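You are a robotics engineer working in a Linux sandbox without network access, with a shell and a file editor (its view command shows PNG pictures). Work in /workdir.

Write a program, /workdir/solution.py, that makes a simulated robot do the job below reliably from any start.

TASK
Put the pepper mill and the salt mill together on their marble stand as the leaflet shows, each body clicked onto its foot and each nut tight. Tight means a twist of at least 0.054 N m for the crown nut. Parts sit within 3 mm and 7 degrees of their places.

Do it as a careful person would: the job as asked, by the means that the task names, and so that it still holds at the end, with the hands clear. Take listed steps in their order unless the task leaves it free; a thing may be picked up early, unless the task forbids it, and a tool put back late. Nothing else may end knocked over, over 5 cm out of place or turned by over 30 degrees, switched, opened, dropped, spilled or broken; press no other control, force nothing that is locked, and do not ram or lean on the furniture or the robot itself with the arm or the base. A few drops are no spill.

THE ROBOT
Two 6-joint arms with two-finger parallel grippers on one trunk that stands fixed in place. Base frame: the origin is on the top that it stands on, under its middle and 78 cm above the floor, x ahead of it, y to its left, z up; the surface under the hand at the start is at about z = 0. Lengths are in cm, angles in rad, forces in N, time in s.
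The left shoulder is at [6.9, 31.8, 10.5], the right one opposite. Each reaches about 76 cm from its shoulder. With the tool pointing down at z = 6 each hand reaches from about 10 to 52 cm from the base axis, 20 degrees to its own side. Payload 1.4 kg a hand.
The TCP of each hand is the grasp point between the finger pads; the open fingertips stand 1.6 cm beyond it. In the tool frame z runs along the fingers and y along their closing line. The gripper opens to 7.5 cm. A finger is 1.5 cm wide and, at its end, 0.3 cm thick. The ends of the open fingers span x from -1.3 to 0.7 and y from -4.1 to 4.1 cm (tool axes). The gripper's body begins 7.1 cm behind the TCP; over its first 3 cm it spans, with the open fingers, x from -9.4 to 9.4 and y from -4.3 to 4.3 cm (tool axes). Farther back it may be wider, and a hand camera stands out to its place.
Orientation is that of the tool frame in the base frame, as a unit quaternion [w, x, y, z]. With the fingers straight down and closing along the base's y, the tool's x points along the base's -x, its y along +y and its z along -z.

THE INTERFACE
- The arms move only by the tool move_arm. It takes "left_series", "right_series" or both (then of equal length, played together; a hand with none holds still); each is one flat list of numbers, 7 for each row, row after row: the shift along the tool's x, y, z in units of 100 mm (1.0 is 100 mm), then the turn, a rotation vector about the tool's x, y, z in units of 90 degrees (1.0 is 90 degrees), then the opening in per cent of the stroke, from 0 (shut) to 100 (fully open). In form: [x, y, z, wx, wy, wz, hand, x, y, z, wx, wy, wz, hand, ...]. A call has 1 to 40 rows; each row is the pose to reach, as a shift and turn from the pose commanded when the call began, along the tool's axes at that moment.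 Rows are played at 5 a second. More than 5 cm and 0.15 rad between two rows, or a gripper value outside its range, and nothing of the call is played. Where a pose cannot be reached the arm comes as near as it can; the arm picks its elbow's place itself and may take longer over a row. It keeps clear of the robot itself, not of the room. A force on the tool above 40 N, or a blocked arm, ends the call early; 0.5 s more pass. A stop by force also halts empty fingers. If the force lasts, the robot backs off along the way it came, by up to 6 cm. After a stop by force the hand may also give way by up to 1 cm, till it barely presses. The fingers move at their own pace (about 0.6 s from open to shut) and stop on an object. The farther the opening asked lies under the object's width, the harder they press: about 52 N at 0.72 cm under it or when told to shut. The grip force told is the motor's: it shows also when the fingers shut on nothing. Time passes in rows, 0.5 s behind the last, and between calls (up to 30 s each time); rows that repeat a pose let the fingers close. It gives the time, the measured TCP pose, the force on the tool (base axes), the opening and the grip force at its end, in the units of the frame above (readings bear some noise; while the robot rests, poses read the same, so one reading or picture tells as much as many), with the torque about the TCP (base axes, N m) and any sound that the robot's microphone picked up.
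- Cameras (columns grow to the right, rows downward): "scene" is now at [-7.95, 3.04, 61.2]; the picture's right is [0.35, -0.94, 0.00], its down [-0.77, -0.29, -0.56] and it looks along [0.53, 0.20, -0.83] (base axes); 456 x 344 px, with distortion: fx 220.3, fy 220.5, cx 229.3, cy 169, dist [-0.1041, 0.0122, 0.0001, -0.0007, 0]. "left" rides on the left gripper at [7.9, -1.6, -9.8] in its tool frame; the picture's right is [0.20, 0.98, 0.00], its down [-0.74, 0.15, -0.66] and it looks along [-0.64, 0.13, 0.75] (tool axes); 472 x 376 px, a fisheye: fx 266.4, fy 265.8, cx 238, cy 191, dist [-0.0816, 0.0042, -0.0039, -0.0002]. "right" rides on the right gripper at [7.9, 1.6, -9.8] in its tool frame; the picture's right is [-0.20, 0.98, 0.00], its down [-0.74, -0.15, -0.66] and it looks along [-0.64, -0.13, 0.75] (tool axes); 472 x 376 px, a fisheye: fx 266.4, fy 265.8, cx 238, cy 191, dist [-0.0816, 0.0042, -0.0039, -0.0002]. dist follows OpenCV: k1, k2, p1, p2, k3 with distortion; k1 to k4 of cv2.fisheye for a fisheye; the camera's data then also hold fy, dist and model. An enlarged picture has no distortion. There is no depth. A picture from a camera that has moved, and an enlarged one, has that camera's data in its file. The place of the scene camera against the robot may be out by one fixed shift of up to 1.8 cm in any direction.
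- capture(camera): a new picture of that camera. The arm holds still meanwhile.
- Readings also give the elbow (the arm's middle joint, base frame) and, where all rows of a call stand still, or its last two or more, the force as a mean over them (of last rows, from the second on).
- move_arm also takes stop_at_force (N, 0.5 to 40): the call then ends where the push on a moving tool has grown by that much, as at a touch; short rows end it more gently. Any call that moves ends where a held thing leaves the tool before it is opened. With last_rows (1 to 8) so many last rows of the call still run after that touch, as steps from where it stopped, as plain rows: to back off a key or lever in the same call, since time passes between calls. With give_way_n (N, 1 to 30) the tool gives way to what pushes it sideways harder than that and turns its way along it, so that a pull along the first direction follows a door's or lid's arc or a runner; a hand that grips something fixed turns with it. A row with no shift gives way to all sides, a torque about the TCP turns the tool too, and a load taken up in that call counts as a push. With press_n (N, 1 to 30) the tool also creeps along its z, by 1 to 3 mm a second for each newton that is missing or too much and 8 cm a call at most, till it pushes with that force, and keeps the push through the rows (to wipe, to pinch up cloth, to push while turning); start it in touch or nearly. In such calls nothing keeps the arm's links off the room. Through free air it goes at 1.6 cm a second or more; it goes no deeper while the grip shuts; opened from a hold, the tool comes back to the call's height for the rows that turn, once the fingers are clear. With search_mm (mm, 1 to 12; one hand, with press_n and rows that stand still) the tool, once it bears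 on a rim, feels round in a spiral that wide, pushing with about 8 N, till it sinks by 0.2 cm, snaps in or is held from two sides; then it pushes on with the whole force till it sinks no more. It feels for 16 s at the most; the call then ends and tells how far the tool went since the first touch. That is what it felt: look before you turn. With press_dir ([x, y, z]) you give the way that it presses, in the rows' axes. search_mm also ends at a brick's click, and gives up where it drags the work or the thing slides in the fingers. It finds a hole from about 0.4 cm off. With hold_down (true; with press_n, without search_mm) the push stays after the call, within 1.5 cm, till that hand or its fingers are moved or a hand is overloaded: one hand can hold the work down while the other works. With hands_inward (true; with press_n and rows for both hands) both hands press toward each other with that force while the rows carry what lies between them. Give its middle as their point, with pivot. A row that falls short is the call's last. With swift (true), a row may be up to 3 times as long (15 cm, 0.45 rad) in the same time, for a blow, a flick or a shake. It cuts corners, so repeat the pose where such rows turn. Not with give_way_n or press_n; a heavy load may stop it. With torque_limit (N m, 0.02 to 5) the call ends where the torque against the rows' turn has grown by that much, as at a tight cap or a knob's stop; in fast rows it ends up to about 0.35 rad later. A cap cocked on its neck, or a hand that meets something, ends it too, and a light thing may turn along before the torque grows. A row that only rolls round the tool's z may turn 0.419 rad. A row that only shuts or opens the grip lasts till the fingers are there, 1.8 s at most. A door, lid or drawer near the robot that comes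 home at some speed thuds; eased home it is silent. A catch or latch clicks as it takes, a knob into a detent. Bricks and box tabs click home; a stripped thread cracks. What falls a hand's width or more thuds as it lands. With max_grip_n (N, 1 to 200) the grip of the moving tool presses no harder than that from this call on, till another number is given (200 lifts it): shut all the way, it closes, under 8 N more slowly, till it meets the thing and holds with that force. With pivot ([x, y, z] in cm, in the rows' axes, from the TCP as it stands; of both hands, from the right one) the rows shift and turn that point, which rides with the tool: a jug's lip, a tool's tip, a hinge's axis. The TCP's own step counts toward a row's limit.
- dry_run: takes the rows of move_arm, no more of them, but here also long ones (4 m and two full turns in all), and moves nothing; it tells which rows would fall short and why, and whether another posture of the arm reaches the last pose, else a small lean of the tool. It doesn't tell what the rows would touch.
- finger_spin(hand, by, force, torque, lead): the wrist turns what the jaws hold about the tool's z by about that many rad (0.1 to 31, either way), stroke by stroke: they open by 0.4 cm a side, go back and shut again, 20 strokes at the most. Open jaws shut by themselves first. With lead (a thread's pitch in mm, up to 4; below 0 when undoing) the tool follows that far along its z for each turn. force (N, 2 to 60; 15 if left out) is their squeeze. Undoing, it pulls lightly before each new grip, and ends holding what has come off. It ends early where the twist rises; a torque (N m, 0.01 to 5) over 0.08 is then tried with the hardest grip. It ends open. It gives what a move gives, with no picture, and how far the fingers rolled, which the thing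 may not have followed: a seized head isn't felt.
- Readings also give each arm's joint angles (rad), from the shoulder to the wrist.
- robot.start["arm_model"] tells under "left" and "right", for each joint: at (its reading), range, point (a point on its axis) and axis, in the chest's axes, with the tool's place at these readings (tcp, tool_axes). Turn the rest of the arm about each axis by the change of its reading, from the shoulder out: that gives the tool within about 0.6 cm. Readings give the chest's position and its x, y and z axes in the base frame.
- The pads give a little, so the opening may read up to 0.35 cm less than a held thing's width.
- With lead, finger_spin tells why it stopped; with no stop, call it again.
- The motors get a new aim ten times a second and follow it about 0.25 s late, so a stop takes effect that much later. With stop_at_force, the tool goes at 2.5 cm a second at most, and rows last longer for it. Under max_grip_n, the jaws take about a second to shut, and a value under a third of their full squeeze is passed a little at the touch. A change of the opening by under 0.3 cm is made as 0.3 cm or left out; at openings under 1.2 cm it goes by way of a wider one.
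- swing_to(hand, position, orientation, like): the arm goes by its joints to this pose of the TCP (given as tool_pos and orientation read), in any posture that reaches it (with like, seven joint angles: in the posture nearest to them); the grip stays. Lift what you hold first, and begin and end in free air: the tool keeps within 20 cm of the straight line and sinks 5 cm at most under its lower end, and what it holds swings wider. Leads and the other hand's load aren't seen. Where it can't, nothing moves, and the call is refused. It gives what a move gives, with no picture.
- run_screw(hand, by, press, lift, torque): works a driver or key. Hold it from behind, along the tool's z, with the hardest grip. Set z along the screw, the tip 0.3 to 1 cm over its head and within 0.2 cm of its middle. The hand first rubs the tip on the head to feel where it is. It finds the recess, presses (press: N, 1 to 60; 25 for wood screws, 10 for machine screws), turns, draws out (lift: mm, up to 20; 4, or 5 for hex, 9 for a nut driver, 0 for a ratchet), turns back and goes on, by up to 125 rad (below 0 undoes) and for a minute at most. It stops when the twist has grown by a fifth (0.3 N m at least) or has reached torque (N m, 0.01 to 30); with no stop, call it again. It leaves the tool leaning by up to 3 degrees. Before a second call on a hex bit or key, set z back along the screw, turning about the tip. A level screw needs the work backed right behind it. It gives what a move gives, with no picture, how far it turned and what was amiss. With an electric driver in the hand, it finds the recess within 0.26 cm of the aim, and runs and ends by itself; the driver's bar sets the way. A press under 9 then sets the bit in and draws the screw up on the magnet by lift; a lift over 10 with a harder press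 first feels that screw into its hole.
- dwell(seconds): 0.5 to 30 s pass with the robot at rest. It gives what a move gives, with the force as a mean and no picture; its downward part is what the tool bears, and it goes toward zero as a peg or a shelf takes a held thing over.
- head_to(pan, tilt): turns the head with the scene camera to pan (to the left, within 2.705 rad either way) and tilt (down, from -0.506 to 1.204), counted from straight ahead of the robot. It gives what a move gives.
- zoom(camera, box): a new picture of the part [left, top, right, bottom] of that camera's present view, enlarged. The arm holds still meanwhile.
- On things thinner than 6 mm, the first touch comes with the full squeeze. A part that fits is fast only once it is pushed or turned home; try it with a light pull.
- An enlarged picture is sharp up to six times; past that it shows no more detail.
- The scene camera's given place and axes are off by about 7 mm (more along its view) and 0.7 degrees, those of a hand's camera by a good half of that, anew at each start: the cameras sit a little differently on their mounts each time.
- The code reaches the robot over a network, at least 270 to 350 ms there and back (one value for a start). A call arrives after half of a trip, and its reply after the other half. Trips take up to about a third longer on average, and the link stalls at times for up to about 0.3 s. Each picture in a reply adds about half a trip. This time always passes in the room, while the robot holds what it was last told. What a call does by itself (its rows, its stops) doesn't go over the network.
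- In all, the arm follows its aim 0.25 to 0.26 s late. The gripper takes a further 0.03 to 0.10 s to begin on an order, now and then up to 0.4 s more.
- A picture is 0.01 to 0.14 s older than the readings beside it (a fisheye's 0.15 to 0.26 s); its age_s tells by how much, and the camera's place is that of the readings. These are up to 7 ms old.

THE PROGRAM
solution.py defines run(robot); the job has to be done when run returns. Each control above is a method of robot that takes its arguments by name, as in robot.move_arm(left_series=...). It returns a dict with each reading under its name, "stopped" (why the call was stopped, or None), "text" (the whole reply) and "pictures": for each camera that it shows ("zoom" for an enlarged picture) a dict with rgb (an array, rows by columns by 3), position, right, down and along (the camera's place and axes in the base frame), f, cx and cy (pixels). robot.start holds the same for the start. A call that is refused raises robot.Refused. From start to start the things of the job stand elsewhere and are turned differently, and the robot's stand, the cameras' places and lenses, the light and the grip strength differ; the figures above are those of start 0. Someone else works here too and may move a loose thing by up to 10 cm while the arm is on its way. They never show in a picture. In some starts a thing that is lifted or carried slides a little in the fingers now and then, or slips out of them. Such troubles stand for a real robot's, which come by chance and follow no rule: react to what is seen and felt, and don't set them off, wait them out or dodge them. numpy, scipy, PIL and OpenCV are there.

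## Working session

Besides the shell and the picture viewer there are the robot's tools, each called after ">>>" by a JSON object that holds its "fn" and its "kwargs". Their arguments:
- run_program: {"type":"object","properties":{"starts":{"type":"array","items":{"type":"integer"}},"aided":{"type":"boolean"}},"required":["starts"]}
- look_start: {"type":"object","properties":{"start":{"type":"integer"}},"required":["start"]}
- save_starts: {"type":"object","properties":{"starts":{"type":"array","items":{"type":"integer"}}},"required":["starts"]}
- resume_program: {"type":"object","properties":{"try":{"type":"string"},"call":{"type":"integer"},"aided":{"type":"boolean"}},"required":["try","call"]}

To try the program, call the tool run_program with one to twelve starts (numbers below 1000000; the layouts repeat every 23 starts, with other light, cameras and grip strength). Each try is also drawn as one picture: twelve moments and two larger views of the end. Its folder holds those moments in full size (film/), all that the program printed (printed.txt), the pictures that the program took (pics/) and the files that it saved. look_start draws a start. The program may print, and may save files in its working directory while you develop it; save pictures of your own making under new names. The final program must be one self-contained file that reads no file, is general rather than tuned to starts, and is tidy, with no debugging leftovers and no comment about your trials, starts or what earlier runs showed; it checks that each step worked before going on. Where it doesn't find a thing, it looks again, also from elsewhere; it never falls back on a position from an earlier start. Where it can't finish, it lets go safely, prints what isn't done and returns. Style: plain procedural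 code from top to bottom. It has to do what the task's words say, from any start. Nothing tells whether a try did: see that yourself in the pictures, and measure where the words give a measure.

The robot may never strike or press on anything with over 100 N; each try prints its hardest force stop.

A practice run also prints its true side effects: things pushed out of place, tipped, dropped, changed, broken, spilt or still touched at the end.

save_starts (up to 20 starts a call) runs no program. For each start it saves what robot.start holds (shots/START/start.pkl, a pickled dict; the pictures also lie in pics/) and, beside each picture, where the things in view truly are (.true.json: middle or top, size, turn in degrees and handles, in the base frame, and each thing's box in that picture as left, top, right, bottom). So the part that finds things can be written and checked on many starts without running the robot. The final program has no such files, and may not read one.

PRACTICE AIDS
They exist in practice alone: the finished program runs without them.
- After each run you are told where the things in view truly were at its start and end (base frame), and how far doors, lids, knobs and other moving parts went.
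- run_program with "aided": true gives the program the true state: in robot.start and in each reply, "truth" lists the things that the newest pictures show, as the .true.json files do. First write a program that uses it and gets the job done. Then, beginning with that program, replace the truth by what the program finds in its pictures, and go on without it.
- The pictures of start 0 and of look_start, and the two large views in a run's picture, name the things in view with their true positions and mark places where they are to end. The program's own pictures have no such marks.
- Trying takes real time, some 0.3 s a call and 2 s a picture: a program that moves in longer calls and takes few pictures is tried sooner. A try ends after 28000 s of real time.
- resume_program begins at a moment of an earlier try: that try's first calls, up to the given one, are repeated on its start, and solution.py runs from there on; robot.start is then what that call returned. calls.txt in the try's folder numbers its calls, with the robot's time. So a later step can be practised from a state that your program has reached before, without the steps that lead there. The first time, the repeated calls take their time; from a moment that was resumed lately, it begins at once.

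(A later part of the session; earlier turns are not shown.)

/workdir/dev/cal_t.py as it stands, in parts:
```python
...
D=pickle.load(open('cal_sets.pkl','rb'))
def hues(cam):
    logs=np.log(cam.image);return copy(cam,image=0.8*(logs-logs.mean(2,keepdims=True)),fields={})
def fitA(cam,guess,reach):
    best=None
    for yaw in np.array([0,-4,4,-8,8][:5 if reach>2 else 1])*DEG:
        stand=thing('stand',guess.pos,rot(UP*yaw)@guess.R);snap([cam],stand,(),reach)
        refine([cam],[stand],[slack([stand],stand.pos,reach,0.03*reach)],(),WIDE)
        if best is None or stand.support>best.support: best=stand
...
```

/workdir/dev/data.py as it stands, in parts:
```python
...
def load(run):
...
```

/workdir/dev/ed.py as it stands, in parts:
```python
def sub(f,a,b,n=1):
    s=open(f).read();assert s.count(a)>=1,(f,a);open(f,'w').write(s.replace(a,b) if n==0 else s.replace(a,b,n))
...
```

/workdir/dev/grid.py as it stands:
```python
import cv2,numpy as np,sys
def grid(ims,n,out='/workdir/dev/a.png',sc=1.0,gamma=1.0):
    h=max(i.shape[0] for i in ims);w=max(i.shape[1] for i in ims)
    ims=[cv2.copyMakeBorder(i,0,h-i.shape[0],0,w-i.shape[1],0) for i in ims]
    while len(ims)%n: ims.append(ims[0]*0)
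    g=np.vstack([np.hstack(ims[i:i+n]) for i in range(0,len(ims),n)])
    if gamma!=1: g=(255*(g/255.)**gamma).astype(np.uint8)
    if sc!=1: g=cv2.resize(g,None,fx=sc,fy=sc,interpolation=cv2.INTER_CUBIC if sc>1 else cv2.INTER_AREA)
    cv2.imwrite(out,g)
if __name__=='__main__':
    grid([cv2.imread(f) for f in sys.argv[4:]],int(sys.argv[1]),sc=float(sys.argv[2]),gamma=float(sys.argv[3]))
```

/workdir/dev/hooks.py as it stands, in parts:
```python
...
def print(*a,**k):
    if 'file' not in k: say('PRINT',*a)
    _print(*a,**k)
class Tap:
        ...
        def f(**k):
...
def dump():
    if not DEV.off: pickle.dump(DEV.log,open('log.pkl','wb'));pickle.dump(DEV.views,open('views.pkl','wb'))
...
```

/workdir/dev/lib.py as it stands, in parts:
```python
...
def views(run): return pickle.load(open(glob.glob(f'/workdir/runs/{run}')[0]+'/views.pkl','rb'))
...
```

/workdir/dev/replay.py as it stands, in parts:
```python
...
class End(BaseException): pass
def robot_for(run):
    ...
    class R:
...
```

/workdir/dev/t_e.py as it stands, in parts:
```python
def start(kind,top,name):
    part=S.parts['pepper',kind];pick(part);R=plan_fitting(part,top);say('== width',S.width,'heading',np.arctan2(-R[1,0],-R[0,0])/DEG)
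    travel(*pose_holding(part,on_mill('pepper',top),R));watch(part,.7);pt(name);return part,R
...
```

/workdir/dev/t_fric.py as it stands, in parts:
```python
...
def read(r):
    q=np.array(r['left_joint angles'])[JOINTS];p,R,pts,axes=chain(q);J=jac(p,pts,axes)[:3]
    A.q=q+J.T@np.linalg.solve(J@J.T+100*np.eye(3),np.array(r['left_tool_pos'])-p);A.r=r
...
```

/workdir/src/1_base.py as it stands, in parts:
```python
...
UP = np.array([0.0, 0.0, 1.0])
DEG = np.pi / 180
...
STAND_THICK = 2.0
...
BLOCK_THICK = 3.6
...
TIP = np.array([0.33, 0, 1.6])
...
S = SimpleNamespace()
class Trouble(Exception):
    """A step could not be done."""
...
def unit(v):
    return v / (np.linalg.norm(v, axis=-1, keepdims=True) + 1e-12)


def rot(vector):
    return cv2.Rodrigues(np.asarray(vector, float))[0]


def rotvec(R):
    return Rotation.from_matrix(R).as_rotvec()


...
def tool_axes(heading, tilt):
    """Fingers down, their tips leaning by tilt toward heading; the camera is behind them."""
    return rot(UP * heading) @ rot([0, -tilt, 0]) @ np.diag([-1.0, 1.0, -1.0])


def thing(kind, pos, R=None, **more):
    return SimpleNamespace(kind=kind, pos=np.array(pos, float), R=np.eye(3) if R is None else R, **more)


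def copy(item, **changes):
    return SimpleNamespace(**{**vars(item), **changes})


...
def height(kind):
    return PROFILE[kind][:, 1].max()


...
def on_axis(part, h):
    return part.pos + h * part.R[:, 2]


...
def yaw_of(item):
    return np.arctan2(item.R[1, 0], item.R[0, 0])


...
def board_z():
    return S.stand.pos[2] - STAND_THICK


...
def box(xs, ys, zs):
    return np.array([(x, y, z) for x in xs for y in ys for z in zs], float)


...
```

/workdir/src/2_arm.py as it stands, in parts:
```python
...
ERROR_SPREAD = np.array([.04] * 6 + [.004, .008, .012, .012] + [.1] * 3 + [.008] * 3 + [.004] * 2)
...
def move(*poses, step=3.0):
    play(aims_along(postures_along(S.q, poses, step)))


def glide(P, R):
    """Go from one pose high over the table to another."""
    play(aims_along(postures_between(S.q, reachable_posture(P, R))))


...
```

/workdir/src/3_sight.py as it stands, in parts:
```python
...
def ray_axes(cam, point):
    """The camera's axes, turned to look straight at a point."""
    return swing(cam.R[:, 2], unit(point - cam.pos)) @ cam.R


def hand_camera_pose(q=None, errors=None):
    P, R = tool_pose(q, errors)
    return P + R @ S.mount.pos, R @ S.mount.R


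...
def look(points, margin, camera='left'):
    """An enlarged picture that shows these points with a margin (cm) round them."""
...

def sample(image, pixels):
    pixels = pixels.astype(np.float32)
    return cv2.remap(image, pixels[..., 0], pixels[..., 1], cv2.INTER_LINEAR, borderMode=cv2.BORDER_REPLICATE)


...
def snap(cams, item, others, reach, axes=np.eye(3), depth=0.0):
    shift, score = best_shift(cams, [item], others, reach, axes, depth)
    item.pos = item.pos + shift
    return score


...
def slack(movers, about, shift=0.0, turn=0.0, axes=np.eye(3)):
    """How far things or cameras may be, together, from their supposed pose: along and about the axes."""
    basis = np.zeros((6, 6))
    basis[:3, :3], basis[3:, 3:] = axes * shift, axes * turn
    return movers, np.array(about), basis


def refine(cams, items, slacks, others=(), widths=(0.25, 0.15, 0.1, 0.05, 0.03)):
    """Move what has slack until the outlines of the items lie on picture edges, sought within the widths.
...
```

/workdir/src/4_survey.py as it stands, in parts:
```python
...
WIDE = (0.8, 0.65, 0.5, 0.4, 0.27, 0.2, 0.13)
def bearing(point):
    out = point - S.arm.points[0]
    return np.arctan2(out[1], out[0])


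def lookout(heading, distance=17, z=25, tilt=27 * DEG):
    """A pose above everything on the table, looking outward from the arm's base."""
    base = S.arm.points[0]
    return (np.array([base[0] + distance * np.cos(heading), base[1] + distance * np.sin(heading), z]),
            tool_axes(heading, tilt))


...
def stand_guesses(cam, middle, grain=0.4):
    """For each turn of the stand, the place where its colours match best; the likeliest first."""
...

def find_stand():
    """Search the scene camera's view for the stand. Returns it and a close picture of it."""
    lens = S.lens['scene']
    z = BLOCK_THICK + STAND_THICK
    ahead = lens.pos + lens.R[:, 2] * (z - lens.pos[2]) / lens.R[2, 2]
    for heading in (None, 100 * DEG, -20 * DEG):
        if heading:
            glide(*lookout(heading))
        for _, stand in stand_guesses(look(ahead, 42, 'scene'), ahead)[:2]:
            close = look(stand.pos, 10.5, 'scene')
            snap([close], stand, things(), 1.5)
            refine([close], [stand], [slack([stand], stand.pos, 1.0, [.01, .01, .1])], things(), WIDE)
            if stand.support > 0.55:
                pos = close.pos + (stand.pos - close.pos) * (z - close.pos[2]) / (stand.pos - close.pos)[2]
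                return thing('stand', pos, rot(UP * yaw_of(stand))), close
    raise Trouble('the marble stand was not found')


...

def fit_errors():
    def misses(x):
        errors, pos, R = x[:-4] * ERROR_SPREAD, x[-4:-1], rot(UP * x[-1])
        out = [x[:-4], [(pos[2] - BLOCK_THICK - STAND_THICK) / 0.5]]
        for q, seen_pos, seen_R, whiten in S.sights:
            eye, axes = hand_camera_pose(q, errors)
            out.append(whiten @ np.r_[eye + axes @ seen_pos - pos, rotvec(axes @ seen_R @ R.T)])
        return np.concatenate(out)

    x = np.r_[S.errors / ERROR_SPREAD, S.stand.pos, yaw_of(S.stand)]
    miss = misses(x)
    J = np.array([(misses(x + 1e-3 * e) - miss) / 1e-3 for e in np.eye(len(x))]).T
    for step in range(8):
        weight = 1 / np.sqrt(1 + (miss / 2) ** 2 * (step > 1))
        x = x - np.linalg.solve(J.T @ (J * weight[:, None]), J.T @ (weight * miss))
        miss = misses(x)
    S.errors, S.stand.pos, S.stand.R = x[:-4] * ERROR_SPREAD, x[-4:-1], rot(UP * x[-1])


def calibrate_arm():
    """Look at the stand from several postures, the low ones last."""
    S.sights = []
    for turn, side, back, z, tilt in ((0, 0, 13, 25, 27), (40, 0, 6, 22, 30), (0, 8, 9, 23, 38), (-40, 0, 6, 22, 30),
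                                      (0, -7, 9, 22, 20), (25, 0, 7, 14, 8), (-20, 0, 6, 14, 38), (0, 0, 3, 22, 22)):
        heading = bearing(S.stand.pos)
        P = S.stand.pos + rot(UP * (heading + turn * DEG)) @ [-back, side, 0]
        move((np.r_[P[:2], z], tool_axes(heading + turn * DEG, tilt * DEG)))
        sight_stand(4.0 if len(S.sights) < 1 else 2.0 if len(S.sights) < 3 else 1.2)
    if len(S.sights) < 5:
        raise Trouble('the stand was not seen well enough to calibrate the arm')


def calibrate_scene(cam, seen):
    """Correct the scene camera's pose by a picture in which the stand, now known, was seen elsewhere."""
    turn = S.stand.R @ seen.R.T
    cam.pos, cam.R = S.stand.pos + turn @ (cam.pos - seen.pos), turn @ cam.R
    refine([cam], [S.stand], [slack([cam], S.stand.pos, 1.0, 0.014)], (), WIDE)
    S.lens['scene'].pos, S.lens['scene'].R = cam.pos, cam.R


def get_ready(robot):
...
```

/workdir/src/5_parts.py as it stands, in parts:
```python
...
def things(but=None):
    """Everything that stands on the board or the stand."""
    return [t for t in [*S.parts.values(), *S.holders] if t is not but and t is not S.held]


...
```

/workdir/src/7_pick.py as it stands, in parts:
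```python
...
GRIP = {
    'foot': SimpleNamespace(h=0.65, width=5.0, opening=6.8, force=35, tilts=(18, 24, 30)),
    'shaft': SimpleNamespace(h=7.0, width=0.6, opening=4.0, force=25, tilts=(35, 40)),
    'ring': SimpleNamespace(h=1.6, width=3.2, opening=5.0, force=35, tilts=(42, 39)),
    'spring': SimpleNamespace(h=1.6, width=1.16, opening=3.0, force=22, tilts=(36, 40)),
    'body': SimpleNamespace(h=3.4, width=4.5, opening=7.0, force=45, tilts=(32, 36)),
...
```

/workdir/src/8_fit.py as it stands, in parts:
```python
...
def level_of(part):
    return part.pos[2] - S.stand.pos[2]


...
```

```bash
cd /workdir/runs; for s in 3 10 11; do echo "== $s"; awk '/install pepper nut/{f=1} f' 022_start$s/trace.txt | grep -E 'stroke|watch|STOPPED|PRINT|####' | head -95 | python3 -c "
import sys,re
o=''
for l in sys.stdin:
    m=re.search(r'stroke (\d+) (\S+) (\S+) (\S+) \[(.*?)\] \[(.*?)\]',l)
    if m: t=eval(m[5]);f=eval(m[6]);o+=f' {m[1]}:{float(m[2]):.2f}/{t[2]:.2f}/w{m[3]}/F{f[2]:.0f}';continue
    m=re.search(r'watch nut.* L (\S+) off (\[.*?\]) lean (\[.*?\]).* s (\S+) .*E(\[.*?\]) y(\S+) t(\S+) L(\S+)',l)
    if m: o+=f'\n  W L{m[1]} true {m[8]} s{m[4]} y{m[6]} t{m[7]} E{m[5]}';continue
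    o+='\n  '+l.strip()[:90]
print(o)"; done
```

```text
== 3

  [423 934s] #### install pepper nut
  W L14.95 true 15.0 s0.97 y-140 t1 E[ 0.04  0.03 -0.05]
  W L13.7 true 13.7 s0.94 y-140 t1 E[-0.02  0.07 -0.01]
  W L13.67 true 13.6 s0.94 y-140 t1 E[0.02 0.11 0.07]
  W L12.84 true 12.8 s0.94 y-140 t1 E[-0.04  0.03  0.04] 0:0.28/0.04/w1.6/F0 1:0.54/0.08/w1.6/F-0 2:0.26/0.05/w1.6/F-1 3:0.58/0.04/w1.6/F-1 4:0.56/0.05/w1.6/F0
  W L12.72 true 12.7 s0.96 y25 t1 E[0.01 0.02 0.02] 5:0.56/0.09/w1.6/F-1 6:0.58/0.05/w1.6/F-1 7:0.56/0.03/w1.58/F0 8:0.38/0.06/w1.6/F0 9:0.58/0.04/w1.6/F-0
  W L12.6 true 12.5 s0.92 y-150 t1 E[-0.05 -0.04  0.09] 10:0.60/0.04/w1.6/F0 11:0.58/0.04/w1.6/F0 12:0.58/0.03/w1.6/F-0 13:0.28/0.06/w1.6/F1 14:0.58/0.04/w1.58/F-0
  W L12.46 true 12.4 s0.9 y35 t1 E[-0.04 -0.05  0.06] 15:0.56/0.06/w1.6/F-1 16:0.55/0.03/w1.6/F-0 17:0.54/0.08/w1.6/F-1 18:0.54/0.05/w1.6/F0 19:0.63/0.12/w1.58/F0
  W L12.3 true 12.2 s0.9 y-141 t1 E[-0.02  0.03  0.1 ]
  [474 1182s] STOPPED move_arm stopped in row 32 (left hand): the held thing left the tool; 
  [475 1184s] PRINT the arm was stopped: stopped in row 32 (left hand): the held thing left 
  W L14.98 true 14.9 s0.93 y-107 t1 E[-0.04  0.    0.08]
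  W L13.82 true 13.8 s0.9 y-107 t1 E[-0.06  0.    0.02]
  W L13.79 true 13.8 s0.93 y-107 t1 E[ 0.01  0.04 -0.01]
  W L13.84 true 13.8 s0.91 y-107 t1 E[ 0.   -0.01  0.04]
  W L13.74 true 13.8 s0.86 y-107 t1 E[-0.04 -0.04 -0.06]
  W L13.73 true 13.8 s0.81 y-107 t1 E[-0.29 -0.08 -0.07]
  W L13.79 true 13.8 s0.9 y-107 t1 E[-0.17 -0.06 -0.01]
  W L13.79 true 13.8 s0.9 y-107 t1 E[-0.12 -0.04 -0.01]
  W L13.83 true 13.8 s0.91 y-107 t2 E[-0.11 -0.02  0.03]
  W L13.75 true 13.8 s0.87 y-107 t1 E[-0.3  -0.09 -0.05]
  W L13.56 true 13.8 s0.92 y-106 t4 E[-0.26 -0.05 -0.24]
  W L13.97 true 13.9 s1.0 y-106 t2 E[-0.02 -0.    0.07]
  W L13.83 true 13.8 s0.92 y-107 t2 E[-0.03 -0.01  0.03]
  W L13.72 true 13.8 s0.88 y-107 t1 E[-0.22 -0.04 -0.08]
  W L13.51 true 13.8 s0.86 y-107 t2 E[-0.32 -0.27 -0.39]
  W L14.35 true 14.3 s0.99 y-106 t1 E[-0.04  0.02  0.05]
  W L13.8 true 13.8 s0.94 y-106 t1 E[0.01 0.05 0.  ]
  W L13.79 true 13.8 s0.91 y-107 t1 E[ 0.01  0.01 -0.01]
  W L13.8 true 13.8 s0.9 y-107 t1 E[-0.07  0.02  0.  ]
  W L13.71 true 13.7 s0.85 y-106 t8 E[-0.29 -0.09 -0.1 ]
  W L14.07 true 13.9 s0.95 y-104 t3 E[-0.46  0.03  0.07]
  W L13.77 true 13.7 s0.87 y-104 t4 E[-0.1  -0.12 -0.04]
  W L13.75 true 13.7 s0.86 y-104 t4 E[ 0.02 -0.11 -0.05]
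  W L13.75 true 13.7 s0.91 y-105 t4 E[-0.   -0.14 -0.05]
  W L13.77 true 13.7 s0.85 y-105 t4 E[ 0.02 -0.04 -0.03]
  W L13.85 true 13.9 s0.85 y-104 t2 E[ 0.03 -0.13 -0.05]
  W L13.65 true 13.8 s0.83 y-104 t1 E[-0.13 -0.21 -0.15]
  W L13.93 true 13.9 s0.96 y-104 t2 E[0.01 0.01 0.03]
  W L13.87 true 13.8 s0.93 y-103 t2 E[-0.09  0.03  0.07]
  W L13.85 true 13.8 s0.92 y-103 t3 E[-0.08 -0.07  0.05]
  W L13.67 true 13.8 s0.75 y-103 t2 E[-0.43 -0.2  -0.23]
  W L14.09 true 14.0 s0.89 y-103 t3 E[-0.36  0.11  0.08]
  W L13.86 true 13.8 s0.89 y-103 t1 E[-0.24  0.03  0.06]
  W L13.82 true 13.8 s0.95 y-103 t1 E[-0.26  0.08  0.02]
  W L13.82 true 13.8 s0.88 y-103 t1 E[-0.16  0.    0.02]
  W L13.78 true 13.8 s0.81 y-103 t0 E[-0.    0.04 -0.02]
  W L13.78 true 13.8 s0.87 y-104 t0 E[ 0.03  0.08 -0.02]
  W L13.67 true 13.8 s0.9 y-104 t1 E[-0.26 -0.16 -0.13]
  W L14.12 true 14.1 s0.92 y-103 t1 E[0.05 0.02 0.02]
  W L13.87 true 13.9 s0.87 y-103 t2 E[-0.    0.06 -0.03]
  W L13.8 true 13.7 s0.91 y-103 t3 E[-0.1   0.05 -0.  ]
  W L13.79 true 13.8 s0.94 y-103 t3 E[ 0.01  0.07 -0.01]
  W L13.56 true 13.8 s0.72 y-103 t4 E[ 0.25 -0.18 -0.25]
  W L14.07 true 14.0 s0.92 y-102 t6 E[-0.07  0.03 -0.03]
  [662 1557s] PRINT the pepper nut does not go in; trying again
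  W L14.88 true 14.9 s0.9 y-115 t1 E[ 0.02  0.04 -0.02]
  W L13.81 true 13.8 s0.92 y-115 t2 E[-0.01  0.06  0.01]
  W L13.86 true 13.8 s0.91 y-115 t3 E[-0.09  0.09  0.06]
  W L13.63 true 13.7 s0.83 y-116 t3 E[ 0.03 -0.12 -0.17]
  W L13.73 true 13.7 s0.85 y-116 t6 E[-0.36 -0.02 -0.08]
  W L14.07 true 13.9 s0.92 y-116 t2 E[-0.35  0.02  0.17]
  W L13.77 true 13.8 s0.91 y-116 t1 E[-0.11  0.03 -0.03]
  W L13.76 true 13.8 s0.9 y-117 t1 E[-0.05 -0.01 -0.04]
  W L13.77 true 13.8 s0.94 y-117 t1 E[-0.09  0.01 -0.03]
  W L13.77 true 13.8 s0.92 y-117 t1 E[-0.07 -0.   -0.03]
  W L13.71 true 13.7 s0.88 y-118 t5 E[-0.21 -0.09 -0.1 ]
  W L13.94 true 14.0 s0.91 y-118 t1 E[-0.14 -0.05 -0.06]
  W L13.79 true 13.8 s0.87 y-118 t1 E[-0.1  -0.06 -0.01]
  W L13.79 true 13.8 s0.91 y-119 t1 E[ 0.01  0.05 -0.01]
  W L13.77 true 13.8 s0.94 y-119 t1 E[-0.08 -0.11 -0.03]
  W L13.77 true 13.8 s0.95 y-119 t1 E[-0.06 -0.02 -0.03]
  W L13.66 true 13.8 s0.82 y-120 t1 E[-0.25 -0.07 -0.14]
  W L13.93 true 14.0 s0.98 y-117 t1 E[-0.01  0.03  0.03]
  W L13.82 true 13.8 s0.88 y-118 t1 E[0.01 0.04 0.02]
== 10

  [371 818s] #### install pepper nut
  W L14.81 true 14.8 s0.96 y-179 t1 E[0.04 0.01 0.01]
  W L13.57 true 13.6 s0.87 y-180 t1 E[ 0.    0.06 -0.03]
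  W L12.8 true 12.8 s0.92 y-180 t1 E[-0.03  0.05 -0.  ] 0:0.46/0.05/w1.61/F-0 1:0.46/0.03/w1.61/F0 2:0.44/0.03/w1.59/F-1 3:0.48/0.03/w1.59/F0 4:0.48/0.06/w1.61/F1
  W L12.67 true 12.7 s0.92 y-55 t0 E[-0.01 -0.03 -0.03] 5:0.50/0.05/w1.61/F0 6:0.50/0.05/w1.59/F0 7:0.48/0.05/w1.59/F-0 8:0.48/0.03/w1.59/F1 9:0.50/0.09/w1.61/F0
  W L12.56 true 12.5 s0.93 y98 t1 E[-0.02 -0.08  0.06] 10:0.49/0.03/w1.61/F0 11:0.47/0.05/w1.59/F-0 12:0.47/0.05/w1.59/F-0 13:0.52/0.06/w1.61/F1 14:0.50/0.08/w1.61/F-0
  W L12.41 true 12.4 s0.93 y-111 t1 E[-0.05 -0.08  0.01] 15:0.50/0.08/w1.61/F0 16:0.50/0.09/w1.59/F-0 17:0.50/0.03/w1.59/F-0 18:0.56/0.18/w1.61/F0 19:0.61/0.13/w1.61/F0
  W L12.24 true 12.2 s0.92 y171 t1 E[-0.   -0.15  0.04] 20:0.58/0.08/w1.61/F0
  W L12.28 true 12.2 s0.73 y174 t1 E[-0.04  0.04  0.08]
  [425 1082s] #### install salt nut
  W L14.43 true 14.4 s0.95 y-119 t1 E[-0.02 -0.    0.03]
  W L13.45 true 13.4 s0.91 y-119 t3 E[-0.04 -0.07 -0.05]
  W L13.68 true 13.7 s0.9 y-119 t1 E[ 0.07 -0.08 -0.02]
  W L13.65 true 13.7 s0.86 y-119 t1 E[ 0.07 -0.08 -0.06]
  W L13.78 true 13.8 s0.93 y-119 t2 E[ 0.02 -0.03 -0.02]
  W L12.85 true 12.8 s0.95 y-119 t1 E[ 0.03 -0.02  0.04] 0:0.45/0.04/w1.59/F-0 1:0.52/0.07/w1.59/F-0 2:0.50/0.06/w1.59/F-1 3:0.47/0.08/w1.61/F-0 4:0.35/0.04/w1.61/F0
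  W L12.68 true 12.7 s0.94 y-3 t0 E[ 0.04 -0.01 -0.02] 5:0.49/0.04/w1.59/F0 6:0.52/0.09/w1.59/F-1 7:0.47/0.09/w1.59/F0 8:0.48/0.05/w1.61/F-0 9:0.52/0.04/w1.61/F-1
  W L12.53 true 12.5 s0.9 y148 t0 E[-0.06 -0.07  0.03] 10:0.50/0.05/w1.59/F0 11:0.38/0.06/w1.59/F1 12:0.50/0.07/w1.61/F0 13:0.50/0.10/w1.61/F0 14:0.40/0.04/w1.59/F-1
  W L12.39 true 12.4 s0.88 y-59 t0 E[-0.07 -0.05  0.09] 15:0.52/0.09/w1.59/F-0 16:0.49/0.07/w1.59/F-0 17:0.51/0.06/w1.61/F-1 18:0.63/0.22/w1.61/F1 19:0.49/0.17/w1.61/F0
  W L12.3 true 12.2 s0.9 y-130 t1 E[-0.08 -0.    0.1 ] 20:0.66/0.19/w1.61/F0 21:0.63/0.21/w1.61/F-0 22:0.64/0.16/w1.61/F-0
  W L12.25 true 12.2 s0.83 y-126 t1 E[-0.02 -0.11  0.05]
  [490 1372s] PRINT Both mills are assembled.
== 11

  [400 843s] #### install pepper nut
  W L14.85 true 14.8 s0.96 y-120 t1 E[0.01 0.06 0.05]
  W L13.85 true 13.8 s0.97 y-121 t1 E[0.07 0.06 0.05]
  W L12.84 true 12.8 s0.92 y-121 t1 E[0.01 0.1  0.04] 0:0.42/0.05/w1.59/F-0 1:0.44/0.03/w1.59/F0 2:0.41/0.05/w1.59/F1 3:0.44/0.07/w1.59/F-1 4:0.40/0.06/w1.59/F1
  W L12.73 true 12.7 s0.92 y5 t1 E[-0.01  0.03  0.03] 5:0.46/0.08/w1.59/F-1 6:0.43/0.02/w1.59/F1 7:0.46/0.04/w1.59/F-0 8:0.42/0.03/w1.59/F-0 9:0.45/0.04/w1.59/F-0
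  W L12.6 true 12.5 s0.92 y156 t1 E[ 0.   -0.    0.09] 10:0.43/0.04/w1.62/F-2 11:0.46/0.05/w1.59/F1 12:0.45/0.03/w1.59/F0 13:0.22/0.08/w1.59/F0 14:0.46/0.04/w1.59/F0
  W L12.43 true 12.4 s0.93 y-55 t1 E[ 0.02 -0.02  0.03] 15:0.44/0.07/w1.59/F-1 16:0.33/0.02/w1.59/F0 17:0.45/0.07/w1.59/F-0 18:0.58/0.15/w1.59/F0
  [444 1071s] STOPPED move_arm stopped in row 34 (left hand): the held thing left the tool; 
  [445 1072s] PRINT the arm was stopped: stopped in row 34 (left hand): the held thing left 
  W L14.96 true 14.9 s0.95 y-162 t1 E[0.03 0.04 0.06]
  W L13.86 true 13.9 s0.95 y-162 t0 E[ 0.03 -0.01  0.06]
  W L13.85 true 13.9 s0.96 y-162 t1 E[ 0.03 -0.01  0.05]
  W L13.67 true 13.8 s0.78 y-162 t0 E[-0.3  -0.16 -0.13]
  W L13.41 true 13.9 s0.8 y-162 t0 E[-0.55 -0.33 -0.49]
  W L14.49 true 14.4 s0.96 y-162 t1 E[-0.03 -0.05  0.09]
  W L13.81 true 13.8 s0.97 y-162 t1 E[ 0.01 -0.02  0.01]
  W L13.82 true 13.8 s0.94 y-162 t1 E[-0.03  0.06  0.02]
  W L13.82 true 13.8 s0.94 y-163 t1 E[-0.01  0.02  0.02]
  W L13.73 true 13.7 s0.77 y-162 t4 E[-0.2  -0.08 -0.07]
  W L14.07 true 14.1 s0.93 y-161 t0 E[-0.15 -0.07  0.07]
  W L13.91 true 13.9 s0.87 y-162 t1 E[-0.11 -0.07  0.01]
  W L13.97 true 14.0 s0.95 y-161 t1 E[-0.1  -0.1   0.07]
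  W L13.7 true 13.8 s0.89 y-162 t1 E[-0.29 -0.08 -0.1 ]
  W L13.7 true 13.9 s0.84 y-162 t2 E[-0.97 -0.09 -0.2 ]
  W L14.32 true 14.0 s0.91 y-161 t1 E[-0.67  0.    0.32]
  W L14.15 true 13.8 s0.9 y-161 t1 E[-0.56  0.08  0.35]
  W L14.09 true 13.8 s0.87 y-162 t0 E[-0.46  0.15  0.29]
  W L14.08 true 13.8 s0.81 y-162 t0 E[-0.39  0.15  0.28]
  W L14.02 true 13.8 s0.9 y-162 t1 E[-0.29  0.09  0.22]
  W L13.99 true 13.8 s0.8 y-162 t0 E[-0.26  0.14  0.18]
  W L13.72 true 13.7 s0.86 y-162 t3 E[-0.25 -0.1  -0.08]
  W L13.85 true 13.8 s0.92 y-160 t0 E[-0.18 -0.09  0.05]
  W L13.79 true 13.8 s0.91 y-161 t1 E[-0.07 -0.08 -0.01]
  W L13.61 true 13.8 s0.95 y-161 t1 E[-0.25 -0.09 -0.19]
  W L13.93 true 13.9 s0.92 y-160 t1 E[-0.15 -0.14  0.03]
  W L13.85 true 13.9 s0.86 y-161 t1 E[-0.04 -0.12 -0.05]
  W L13.63 true 13.8 s0.95 y-161 t1 E[-0.22 -0.19 -0.17]
  W L14.15 true 14.1 s0.89 y-160 t2 E[-0.08 -0.03 -0.05]
  W L13.77 true 13.8 s0.95 y-161 t2 E[ 0.07 -0.09 -0.03]
  W L13.56 true 13.8 s0.83 y-161 t2 E[-0.1  -0.23 -0.24]
  W L14.3 true 14.2 s0.92 y-160 t1 E[ 0.03 -0.01  0.1 ]
  W L13.81 true 13.8 s0.9 y-160 t2 E[0.04 0.01 0.01]
  W L13.81 true 13.8 s0.91 y-160 t2 E[ 0.04 -0.04  0.01]
  W L13.69 true 13.8 s0.86 y-159 t3 E[-0.1  -0.13 -0.11]
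  W L14.13 true 14.1 s0.89 y-159 t3 E[-0.08 -0.1   0.03]
  [597 1337s] PRINT the pepper nut does not go in; trying again
  W L14.97 true 15.0 s0.89 y-160 t1 E[-0.13 -0.07 -0.03]
  W L13.9 true 13.9 s0.91 y-159 t0 E[-0.09 -0.1  -0.  ]
  W L13.88 true 13.9 s0.94 y-159 t1 E[-0.11 -0.02 -0.02]
  W L13.62 true 13.8 s0.78 y-159 t2 E[-0.02 -0.2  -0.18]
  W L14.12 true 14.1 s0.86 y-160 t2 E[-0.09 -0.12  0.02]
  W L13.99 true 14.0 s0.9 y-160 t0 E[-0.22 -0.07 -0.01]
  W L13.7 true 13.8 s0.97 y-160 t2 E[-0.34 -0.17 -0.1 ]
  W L13.56 true 13.8 s0.9 y-160 t4 E[-0.35 -0.19 -0.24]
  W L14.07 true 14.0 s0.94 y-159 t0 E[-0.33 -0.04  0.07]
  W L13.79 true 13.8 s0.93 y-159 t1 E[-0.06 -0.03 -0.01]
  W L13.79 true 13.8 s0.99 y-160 t0 E[-0.02 -0.07 -0.01]
  W L13.8 true 13.8 s0.94 y-160 t0 E[ 0.04  0.01 -0.  ]
  W L13.79 true 13.8 s0.96 y-160 t0 E[-0.04 -0.04 -0.01]
  W L13.5 true 13.8 s0.94 y-160 t1 E[-0.07 -0.11 -0.3 ]
  W L14.33 true 14.4 s0.96 y-158 t0 E[ 0.07 -0.13 -0.07]
  W L13.93 true 14.0 s0.88 y-158 t1 E[ 0.02 -0.14 -0.07]
  W L13.81 true 13.8 s0.8 y-158 t2 E[-0.5  -0.03 -0.01]
  W L13.88 true 13.8 s0.84 y-157 t14 E[ 0.   -0.13 -0.14]
  W L13.93 true 13.9 s0.95 y-159 t3 E[-0.11 -0.09  0.03]
  W L13.72 true 13.8 s0.86 y-159 t2 E[-0.42 -0.09 -0.08]
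  W L13.87 true 13.9 s0.97 y-159 t1 E[-0.21 -0.08 -0.03]
  W L13.82 true 13.8 s0.9 y-158 t1 E[-0.09 -0.11  0.02]
  W L13.83 true 13.9 s0.87 y-159 t1 E[-0.02 -0.15 -0.07]
  W L13.62 true 13.8 s0.94 y-159 t1 E[-0.23 -0.14 -0.18]
  W L13.53 true 13.9 s0.84 y-159 t1 E[-0.68 -0.31 -0.37]
  W L14.4 true 14.3 s0.99 y-159 t1 E[-0.31 -0.1   0.1 ]
  W L13.81 true 13.8 s0.93 y-159 t1 E[-0.17 -0.06  0.01]
  W L13.56 true 13.8 s0.88 y-159 t2 E[-0.22 -0.21 -0.24]
  W L14.15 true 14.1 s0.91 y-158 t1 E[-0.16 -0.06  0.05]
  W L14.06 true 14.1 s0.89 y-158 t2 E[-0.15 -0.09 -0.04]
```

```bash
cd /workdir; export OMP_NUM_THREADS=1; cat dev/ed.py; python3 - <<'E'
exec(open('dev/ed.py').read())
sub('src/3_sight.py','''def sample(image, pixels):''','''def hues(cam):
    """The picture without its brightness, which takes out shadows and the marble's veins."""
    logs = np.log(cam.image)
    return copy(cam, image=0.8 * (logs - logs.mean(2, keepdims=True)), fields={})


def sample(image, pixels):''')
s=open('src/4_survey.py').read()
a=s.index('def find_stand():');b=s.index('def fit_errors():')
s=s[:a]+'''def fit_stand(cam, guess, reach):
    """The stand as a picture shows it, with the covariance of its pose; None if it is not seen clearly."""
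    plain = hues(cam)
    for turn in sorted(box(*[(0, -5, 5)] * 3), key=np.linalg.norm)[:11]:
        stand = thing('stand', guess.pos, rot(turn * DEG) @ guess.R)
        loose = [slack([stand], stand.pos, 2.0, 0.1)]
        snap([plain], stand, things(), reach, ray_axes(cam, stand.pos), 0.6 * reach)
        refine([plain], [stand], loose, things(), WIDE)
        stand.spread = refine([cam], [stand], loose, things(), (0.13, 0.1, 0.05))
        if stand.support > 0.85:
            return stand
    return None


def find_stand():
    """Search the scene camera's view for the stand. Returns it and a close picture of it."""
    lens = S.lens['scene']
    z = BLOCK_THICK + STAND_THICK
    ahead = lens.pos + lens.R[:, 2] * (z - lens.pos[2]) / lens.R[2, 2]
    for heading in (None, 100 * DEG, -20 * DEG):
        if heading:
            glide(*lookout(heading))
        for _, stand in stand_guesses(look(ahead, 42, 'scene'), ahead)[:2]:
            close = look(stand.pos, 10.5, 'scene')
            plain = hues(close)
            snap([plain], stand, things(), 1.5)
            for cam, widths in ((plain, WIDE), (close, WIDE[-2:])):
                refine([cam], [stand], [slack([stand], stand.pos, 1.0, [.01, .01, .1])], things(), widths)
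            if stand.support > 0.65:
                pos = close.pos + (stand.pos - close.pos) * (z - close.pos[2]) / (stand.pos - close.pos)[2]
                return thing('stand', pos, rot(UP * yaw_of(stand))), close
    raise Trouble('the marble stand was not found')


def sight_stand(q, cam, reach):
    """Measure the hand camera's pose against the stand and refit the arm's errors. Tells whether that worked."""
    cam.pos, cam.R = hand_camera_pose(q)
    stand = fit_stand(cam, S.stand, reach)
    if stand:
        whiten = np.linalg.inv(np.linalg.cholesky(stand.spread + np.diag([.04] * 3 + [.002] * 3) ** 2))
        S.sights.append((q, (stand.pos - cam.pos) @ cam.R, cam.R.T @ stand.R, whiten))
        fit_errors()
    return bool(stand)


'''+s[b:]
a=s.index('def calibrate_arm():');b=s.index('def calibrate_scene')
s=s[:a]+'''def calibrate_arm():
    """Look at the stand from several postures, the low ones last."""
    S.sights, unclear = [], []
    for turn, side, back, z, tilt in ((0, 0, 13, 25, 27), (40, 0, 6, 22, 30), (0, 8, 9, 23, 38), (-40, 0, 6, 22, 30),
                                      (0, -7, 9, 22, 20), (25, 0, 7, 14, 8), (-20, 0, 6, 14, 38), (0, 0, 3, 22, 22)):
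        heading = bearing(S.stand.pos) + turn * DEG
        P = S.stand.pos + rot(UP * heading) @ [-back, side, 0]
        move((np.r_[P[:2], z], tool_axes(heading, tilt * DEG)))
        reach = 4.0 if len(S.sights) < 1 else 2.5 if len(S.sights) < 3 else 1.5
        cam = look(S.stand.pos + box((-4.6, 4.6), (-9, 9), [0]) @ S.stand.R.T, 0.5 + reach)
        if not sight_stand(S.q, cam, reach):
            unclear.append((S.q, cam))
    for q, cam in unclear:
        sight_stand(q, cam, 1.0)
    if len(S.sights) < 5:
        raise Trouble('the stand was not seen well enough to calibrate the arm')


'''+s[b:]
s=s.replace('''    refine([cam], [S.stand], [slack([cam], S.stand.pos, 1.0, 0.014)], (), WIDE)
''','''    refine([cam], [S.stand], [slack([cam], S.stand.pos, 1.0, 0.014)], (), WIDE[3:])
''')
open('src/4_survey.py','w').write(s)
E
cd dev; cat > cal_r.py <<'E'
from lib import *
import replay,os,time,lib
E=[];out={}
for d in sorted(glob.glob('/workdir/runs/022_start*')):
    run=os.path.basename(d);r=replay.robot_for(run);t0=time.time()
    old=pickle.load(open(sorted(glob.glob(d+'/ck_*'))[0],'rb'));get_ready(r)
    tr=[t for l in r.log[0:90] for t in l[2].get('truth',[]) if t['name']=='marble mill stand'][0]
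    res=[]
    for q,sp,sR,w in S.sights:
        eye,axes=hand_camera_pose(q);res.append(np.r_[eye+axes@sp-S.stand.pos,rotvec(axes@sR@S.stand.R.T)/DEG])
    res=np.array(res);E.append(S.errors/ERROR_SPREAD)
    print(run[9:],len(S.sights),'res',np.abs(res[:,:3]).max().round(2),np.abs(res[:,3:]).max().round(2),'stand',S.stand.pos-np.r_[tr['centre'][:2],5.6],round(yaw_of(S.stand)/DEG,1),round(S.stand.support,2),'scene',S.lens['scene'].pos-r.start['pictures']['scene']['position'],'mount',S.mount.pos,round(time.time()-t0))
    print('     ',E[-1].round(1))
    out[run]={k:pycopy.deepcopy(v) for k,v in vars(S).items() if k!='robot'}
pickle.dump(out,open('cal_new.pkl','wb'))
print(np.mean(E,0));print(np.std(E,0))
E
python3 cal_r.py
```

```text
def sub(f,a,b,n=1):
    s=open(f).read();assert s.count(a)>=1,(f,a);open(f,'w').write(s.replace(a,b) if n==0 else s.replace(a,b,n))
def between(f,a,b,new):
    s=open(f).read();i=s.index(a);j=s.index(b,i) if b else len(s);open(f,'w').write(s[:i]+new+s[j:])
0 8 res 0.2 0.63 stand [-0.49 -0.33  0.15] -0.3 0.94 scene [-1.23 -0.6   1.09] mount [ 7.55 -1.21 -9.48] 7
      [-0.2 -1.3  0.5 -0.1 -0.7  0.5  1.3 -0.2  0.9 -1.4  0.8 -0.   0.6 -0.9  1.5 -0.1  0.1 -0.2]
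10 8 res 0.13 0.5 stand [-1.3  -0.46  0.17] -0.5 0.95 scene [-2.78  0.28  1.37] mount [  8.1   -1.52 -10.21] 7
      [-0.1 -1.1  0.3  0.8 -0.7  0.   1.   0.1  0.6 -1.   0.7 -1.   0.5 -0.4 -0.4  0.3  1.5 -0.5]
11 8 res 0.16 0.43 stand [-1.08  0.05  0.08] 0.1 0.96 scene [-1.67 -1.72  1.37] mount [ 7.77 -1.84 -9.89] 6
      [-0.  -0.7  0.3  0.5  0.3  0.4  1.   0.1  1.  -0.2 -0.1 -0.3  0.3 -1.4 -0.2  0.   0.1 -0.6]
12 8 res 0.13 0.54 stand [-1.36  0.88  0.04] 0.6 0.97 scene [-1.4   1.    0.53] mount [  8.12  -1.46 -10.  ] 7
      [-0.1 -0.7  0.5  1.   1.1 -2.5  1.1 -0.2  0.7 -0.3  0.8 -0.5  0.5 -0.2  1.8  0.5  0.1 -0.3]
13 8 res 0.18 0.7 stand [ 0.61  0.41 -0.01] -0.1 0.91 scene [ 0.73  0.53 -0.16] mount [ 7.49 -1.14 -9.21] 7
      [ 0.1 -0.9 -0.  -1.   0.5 -1.9  1.1  0.1  0.7 -1.8  1.3 -0.1  0.8 -1.3  1.   0.3  0.4  0.3]
15 8 res 0.16 0.45 stand [1.09 0.13 0.25] 0.2 0.92 scene [ 0.99 -0.88  0.85] mount [  8.45  -1.6  -10.04] 6
      [-0.  -0.7 -0.6 -1.1  0.  -0.8  1.   0.3  0.7 -0.5  0.1 -0.4  0.4  0.5  0.6  0.3  2.   0.4]
2 8 res 0.16 0.65 stand [-0.64 -0.63  0.1 ] -0.9 0.95 scene [-1.53  1.16  0.94] mount [ 7.79 -1.21 -9.76] 6
      [ 0.1 -0.7  0.1  0.4 -0.5  0.2  1.1  0.   0.8 -0.5  0.8 -0.6  0.   0.2 -0.3  0.2 -0.3 -0.5]
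21 8 res 0.14 0.48 stand [0.1  0.31 0.12] 0.4 0.96 scene [-0.69 -0.73  1.44] mount [ 8.24 -1.35 -9.97] 6
      [ 0.  -0.6 -0.1 -0.2  0.6  0.4  0.8  0.1  0.7 -0.7 -0.1 -0.4  0.5 -0.5 -0.2  0.1  1.3 -0.4]
3 8 res 0.25 0.81 stand [0.64 0.55 0.15] 0.3 0.95 scene [-0.29 -0.47  1.53] mount [ 7.78 -2.07 -9.63] 7
      [-0.2 -1.4 -0.2 -1.2  0.4 -0.6  1.3  0.3  0.7 -0.3  1.2 -0.4  0.4 -0.6  0.5  0.3 -0.2  0.4]
4 8 res 0.25 0.75 stand [-0.34  0.08  0.3 ] 0.1 0.94 scene [-0.56 -0.48  0.03] mount [  8.27  -2.14 -10.32] 6
      [ 0.2 -1.3 -0.3  0.1  0.9  1.3  1.4  0.3  1.  -0.3  0.9 -0.6  0.4 -0.1  0.9 -0.  -0.6  0.3]
6 8 res 0.14 0.59 stand [-0.31  0.86  0.07] 0.6 0.93 scene [ 0.68 -1.01  0.77] mount [  8.45  -1.43 -10.54] 6
      [ 0.  -0.8  0.2  0.   1.4 -0.3  0.9  0.   0.6 -0.9  0.6 -0.4  0.1 -0.8  1.3  0.2 -0.  -0.4]
8 8 res 0.14 0.37 stand [-0.94 -0.33  0.2 ] -0.3 0.96 scene [-2.24 -0.7   1.42] mount [  8.04  -1.57 -10.65] 7
      [ 0.1 -0.8 -0.1  0.7 -0.2  1.   0.9  0.1  0.7 -0.9  0.3 -0.5  0.7 -0.2 -0.   0.   0.4 -0. ]
[ 0.   -0.91  0.05 -0.01  0.25 -0.2   1.08  0.09  0.77 -0.73  0.61 -0.43  0.44 -0.47  0.54  0.17  0.4  -0.12]
[0.12 0.26 0.32 0.71 0.67 1.06 0.18 0.15 0.13 0.47 0.44 0.23 0.22 0.55 0.72 0.16 0.76 0.38]
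```

```bash
cd /workdir/dev; export OMP_NUM_THREADS=1; cat > grips.py <<'E'
from lib import *
import os,collections
res=collections.defaultdict(list);sup=collections.defaultdict(list)
for d in sorted(glob.glob(f'/workdir/runs/{sys.argv[1]}_start*')):
    run=os.path.basename(d)
    if run.endswith('t15') and run<'023': continue
    V=[v for v in views(run) if v.fn!='look']
    for a,b in zip(V,V[1:]):
        if a.fn=='sight_loose' and b.fn=='watch' and a.key==b.key:
            vars(S).update(pickle.loads(a.post));pa=S.parts[a.key];z=pa.pos[2]-board_z();sa=pa.support
            vars(S).update(pickle.loads(b.pre));h0=S.parts[a.key].hold
            vars(S).update(pickle.loads(b.post));p=S.parts[a.key];h1=p.hold
            def f(h):
                t=(TIP-h[0]);ax=h[1][:,2];fw=unit(np.cross([0,1,0],ax));return np.array([t@ax,t@fw,t[1]])
            if p.support>.65: res[a.key[1]].append([*f(h1),*(f(h1)-f(h0)),z,sa])
for k,v in res.items():
    v=np.array(v);print(k,len(v),'want',GRIP[k].h,'h,fw,y | err h,fw,y | z, support');print('   mean',v.mean(0),'\n   std ',v.std(0),'\n   min ',v.min(0),'\n   max ',v.max(0),'corr',np.corrcoef(v[:,3],v[:,6])[0,1].round(2))
E
python3 grips.py 022
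```

```text
foot 22 want 0.65 h,fw,y | err h,fw,y | z, support
   mean [ 0.61 -0.07 -0.03 -0.03 -0.08 -0.03  0.05  0.81] 
   std  [0.09 0.13 0.02 0.07 0.09 0.02 0.13 0.05] 
   min  [ 0.47 -0.37 -0.07 -0.1  -0.28 -0.07 -0.25  0.72] 
   max  [0.77 0.13 0.01 0.15 0.07 0.01 0.17 0.87] corr 0.27
shaft 20 want 7.0 h,fw,y | err h,fw,y | z, support
   mean [ 7.17  0.03  0.02  0.07 -0.    0.04 -0.04  0.9 ] 
   std  [0.29 0.1  0.03 0.26 0.09 0.04 0.1  0.05] 
   min  [ 6.88 -0.15 -0.03 -0.08 -0.18 -0.05 -0.25  0.78] 
   max  [8.3  0.23 0.06 1.17 0.15 0.14 0.12 0.97] corr 0.08
ring 15 want 1.6 h,fw,y | err h,fw,y | z, support
   mean [ 1.55  0.   -0.02 -0.04 -0.02 -0.02  0.05  0.88] 
   std  [0.12 0.09 0.02 0.02 0.1  0.02 0.12 0.05] 
   min  [ 1.33 -0.15 -0.07 -0.07 -0.19 -0.04 -0.21  0.77] 
   max  [ 1.72  0.14  0.   -0.01  0.22  0.02  0.31  0.96] corr 0.38
spring 13 want 1.6 h,fw,y | err h,fw,y | z, support
   mean [ 1.52 -0.09 -0.01 -0.11 -0.1  -0.    0.12  0.76] 
   std  [0.08 0.08 0.01 0.04 0.07 0.01 0.08 0.05] 
   min  [ 1.39 -0.27 -0.03 -0.2  -0.19 -0.02  0.02  0.64] 
   max  [ 1.68  0.01  0.01 -0.04  0.04  0.02  0.26  0.82] corr 0.58
body 14 want 3.4 h,fw,y | err h,fw,y | z, support
   mean [ 3.45 -0.01 -0.   -0.08 -0.06  0.   -0.32  0.85] 
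   std  [0.11 0.07 0.04 0.06 0.08 0.04 0.14 0.07] 
   min  [ 3.26 -0.18 -0.06 -0.16 -0.27 -0.05 -0.59  0.69] 
   max  [ 3.67  0.08  0.08  0.07  0.04  0.1  -0.09  0.94] corr 0.09
head 10 want 0.8 h,fw,y | err h,fw,y | z, support
   mean [ 0.81 -0.02 -0.01 -0.01 -0.08 -0.01 -0.14  0.93] 
   std  [0.21 0.1  0.02 0.05 0.07 0.02 0.17 0.03] 
   min  [ 0.45 -0.21 -0.07 -0.07 -0.18 -0.05 -0.41  0.87] 
   max  [1.27 0.18 0.03 0.12 0.05 0.03 0.16 0.97] corr -0.56
nut 14 want 0.4 h,fw,y | err h,fw,y | z, support
   mean [ 0.36 -0.11  0.01  0.01 -0.15  0.01  0.37  0.85] 
   std  [0.11 0.12 0.03 0.07 0.1  0.02 0.07 0.06] 
   min  [ 0.21 -0.43 -0.02 -0.08 -0.37 -0.02  0.26  0.7 ] 
   max  [ 0.57  0.02  0.08  0.17 -0.01  0.07  0.5   0.94] corr 0.3
```

```bash
cd /workdir/dev; export OMP_NUM_THREADS=1; cat > pop.py <<'E'
"""collect arm-error data with truth -> pop.pkl"""
from lib import *
import os
C=pickle.load(open('cal_new.pkl','rb'));out={}
for run,st in C.items():
    log=pickle.load(open(f'/workdir/runs/{run}/log.pkl','rb'))
    ts=np.r_[[t for l in log[:90] for t in l[2].get('truth',[]) if t['name']=='marble mill stand'][0]['centre'][:2],5.6]
    pts=[];V=[v for v in views(run) if v.fn!='look']
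    for a,v in zip([V[0]]+V,V):
        vars(S).update(pickle.loads(v.post));p=S.parts[v.key]
        if getattr(p,'support',0)<.75: continue
        h=min(height(p.kind)/2,7);c=(on_axis(p,h)-S.stand.pos)@S.stand.R+ts
        tt=[t for t in v.truth if p.kind in t['name'] and 'size' in t and 'holder' not in t['name']]
        if not tt: continue
        t=min(tt,key=lambda t:np.linalg.norm(c-t['centre']))
        if np.linalg.norm(c-t['centre'])>2.5 or t['tilt']>2: continue
        cam=v.cams[0];seen=(on_axis(p,h)-cam.pos)@cam.R
        if v.fn=='watch':
            if run.endswith('t15') or not (a.fn=='sight_loose' or (p.kind in('ring','body') and 2.3<level_of(p)<3.3 and a.fn=='watch' and a.key==v.key and v.n-a.n==3)): continue
        pts.append((v.fn,p.kind,S.q.copy(),seen,np.array(t['centre'])))
    out[run]=dict(S={k:st[k] for k in('arm','mount','sights','errors','drift','stand','q')},ts=ts,pts=pts);print(run,len(pts))
pickle.dump(out,open('pop.pkl','wb'))
E
python3 pop.py; cat > pop2.py <<'E'
from lib import *
from scipy.optimize import least_squares
D=pickle.load(open('pop.pkl','rb'));E=[]
for run,d in D.items():
    vars(S).update(d['S']);ts=d['ts']
    def miss(x,raw=False):
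        e=x*ERROR_SPREAD;o=[x*.5];r=[]
        for q,sp,sR,w in S.sights:
            eye,ax=hand_camera_pose(q,e);m=np.r_[eye+ax@sp-ts,rotvec(ax@sR)];o.append(m/np.r_[[.1]*3,[.005]*3])
        for fn,k,q,seen,true in d['pts']:
            eye,ax=hand_camera_pose(q,e);m=eye+ax@seen-true;o.append(m/.15);r.append(m)
        return (np.array(r),np.array(o[1:9])) if raw else np.concatenate(o)
    x=least_squares(miss,np.zeros(18),loss='soft_l1',f_scale=2,max_nfev=15).x;E.append(x);r,s=miss(x,True)
    print(run[9:],len(r),x.round(1),r.std(0),(s[:,:3].std()*.1).round(2),(s[:,3:].std()*.005/DEG).round(2))
print(np.mean(E,0));print(np.std(E,0))
E
python3 pop2.py
```

```text
022_start0 29
022_start10 47
022_start11 56
022_start12 34
022_start13 45
022_start15 8
022_start2 19
022_start21 8
022_start3 60
022_start4 11
022_start6 13
022_start8 44
0 29 [-0.3 -0.2 -0.1  0.2 -0.7  0.4  0.3 -0.1  0.3  0.   0.9  0.1  2.2 -0.9  0.3 -0.1 -0.7  0.1] [0.15 0.09 0.07] 0.13 0.31
10 47 [ 0.1  0.6 -0.8  0.8 -0.5  0.  -0.3  0.2  0.8  1.1 -1.9  2.3  3.6 -1.  -1.6 -0.7 -0.1 -0.4] [0.23 0.28 0.11] 0.17 0.38
11 56 [ 0.5  0.6 -0.1  0.3  0.4  0.6 -0.4  0.   0.3  0.5 -1.8  1.8  1.6 -2.4 -0.9 -0.7 -1.6 -1.3] [0.2  0.3  0.09] 0.18 0.3
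12 34 [ 0.9  0.4 -0.2  0.6  1.2 -2.  -0.   0.1  0.6  0.6 -4.1  0.4  3.4 -1.6  1.5  0.2 -1.4 -0.2] [0.29 0.42 0.11] 0.18 0.3
13 45 [ 0.2 -0.9  0.8 -1.   0.4 -1.8  0.9 -0.3  0.1 -2.5  3.  -0.9 -0.  -1.3  1.9  0.6  0.3 -2.7] [0.28 0.33 0.1 ] 0.11 0.26
15 8 [ 0.1 -1.2  0.  -0.8 -0.  -0.7  1.8 -0.   0.8  1.6  3.4 -1.   0.9  0.8  0.4  0.5  2.  -1.4] [0.47 0.6  0.15] 0.14 0.25
2 19 [ 0.   0.2 -0.4  0.2 -0.4  0.2  0.1  0.2  0.4 -0.8 -0.6  2.   2.6 -0.1 -0.1 -0.7 -1.2 -1.7] [0.16 0.11 0.09] 0.11 0.29
21 8 [ 0.4 -0.4 -0.  -0.2  0.7  0.4  0.7 -0.1  1.1 -0.2 -0.1  0.4  2.1 -0.3 -0.2 -0.2  1.4 -1.7] [0.08 0.17 0.07] 0.06 0.16
3 60 [-0.1 -1.2  1.3 -1.4  0.3 -0.5  1.  -0.6  0.4 -2.1  4.1 -1.6  1.1  0.1  1.8  0.7  0.7 -4.2] [0.22 0.38 0.12] 0.15 0.29
4 11 [ 0.3 -0.6 -0.3  0.1  0.9  1.2  0.8  0.1  0.9 -0.1  1.2 -0.1  3.6  0.2  0.6 -0.2 -0.5 -0.4] [0.18 0.11 0.08] 0.09 0.25
6 13 [ 0.6 -0.1  0.3 -0.   1.3 -0.1  0.5 -0.3  0.4  0.7 -1.3 -0.4  1.5 -1.2  0.9  0.2 -0.1 -2.4] [0.18 0.16 0.07] 0.09 0.19
8 44 [-0.2  0.5 -0.8  0.7 -0.2  0.8 -0.   0.3  1.1  2.1 -2.9  0.9  4.6 -0.1 -1.  -0.5 -1.  -1.6] [0.19 0.25 0.09] 0.12 0.27
[ 0.2  -0.2  -0.03 -0.05  0.28 -0.12  0.44 -0.04  0.6   0.07  0.    0.33  2.25 -0.65  0.3  -0.08 -0.18 -1.48]
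[0.34 0.63 0.59 0.66 0.63 0.94 0.61 0.25 0.31 1.31 2.49 1.17 1.28 0.86 1.08 0.49 1.07 1.16]
```

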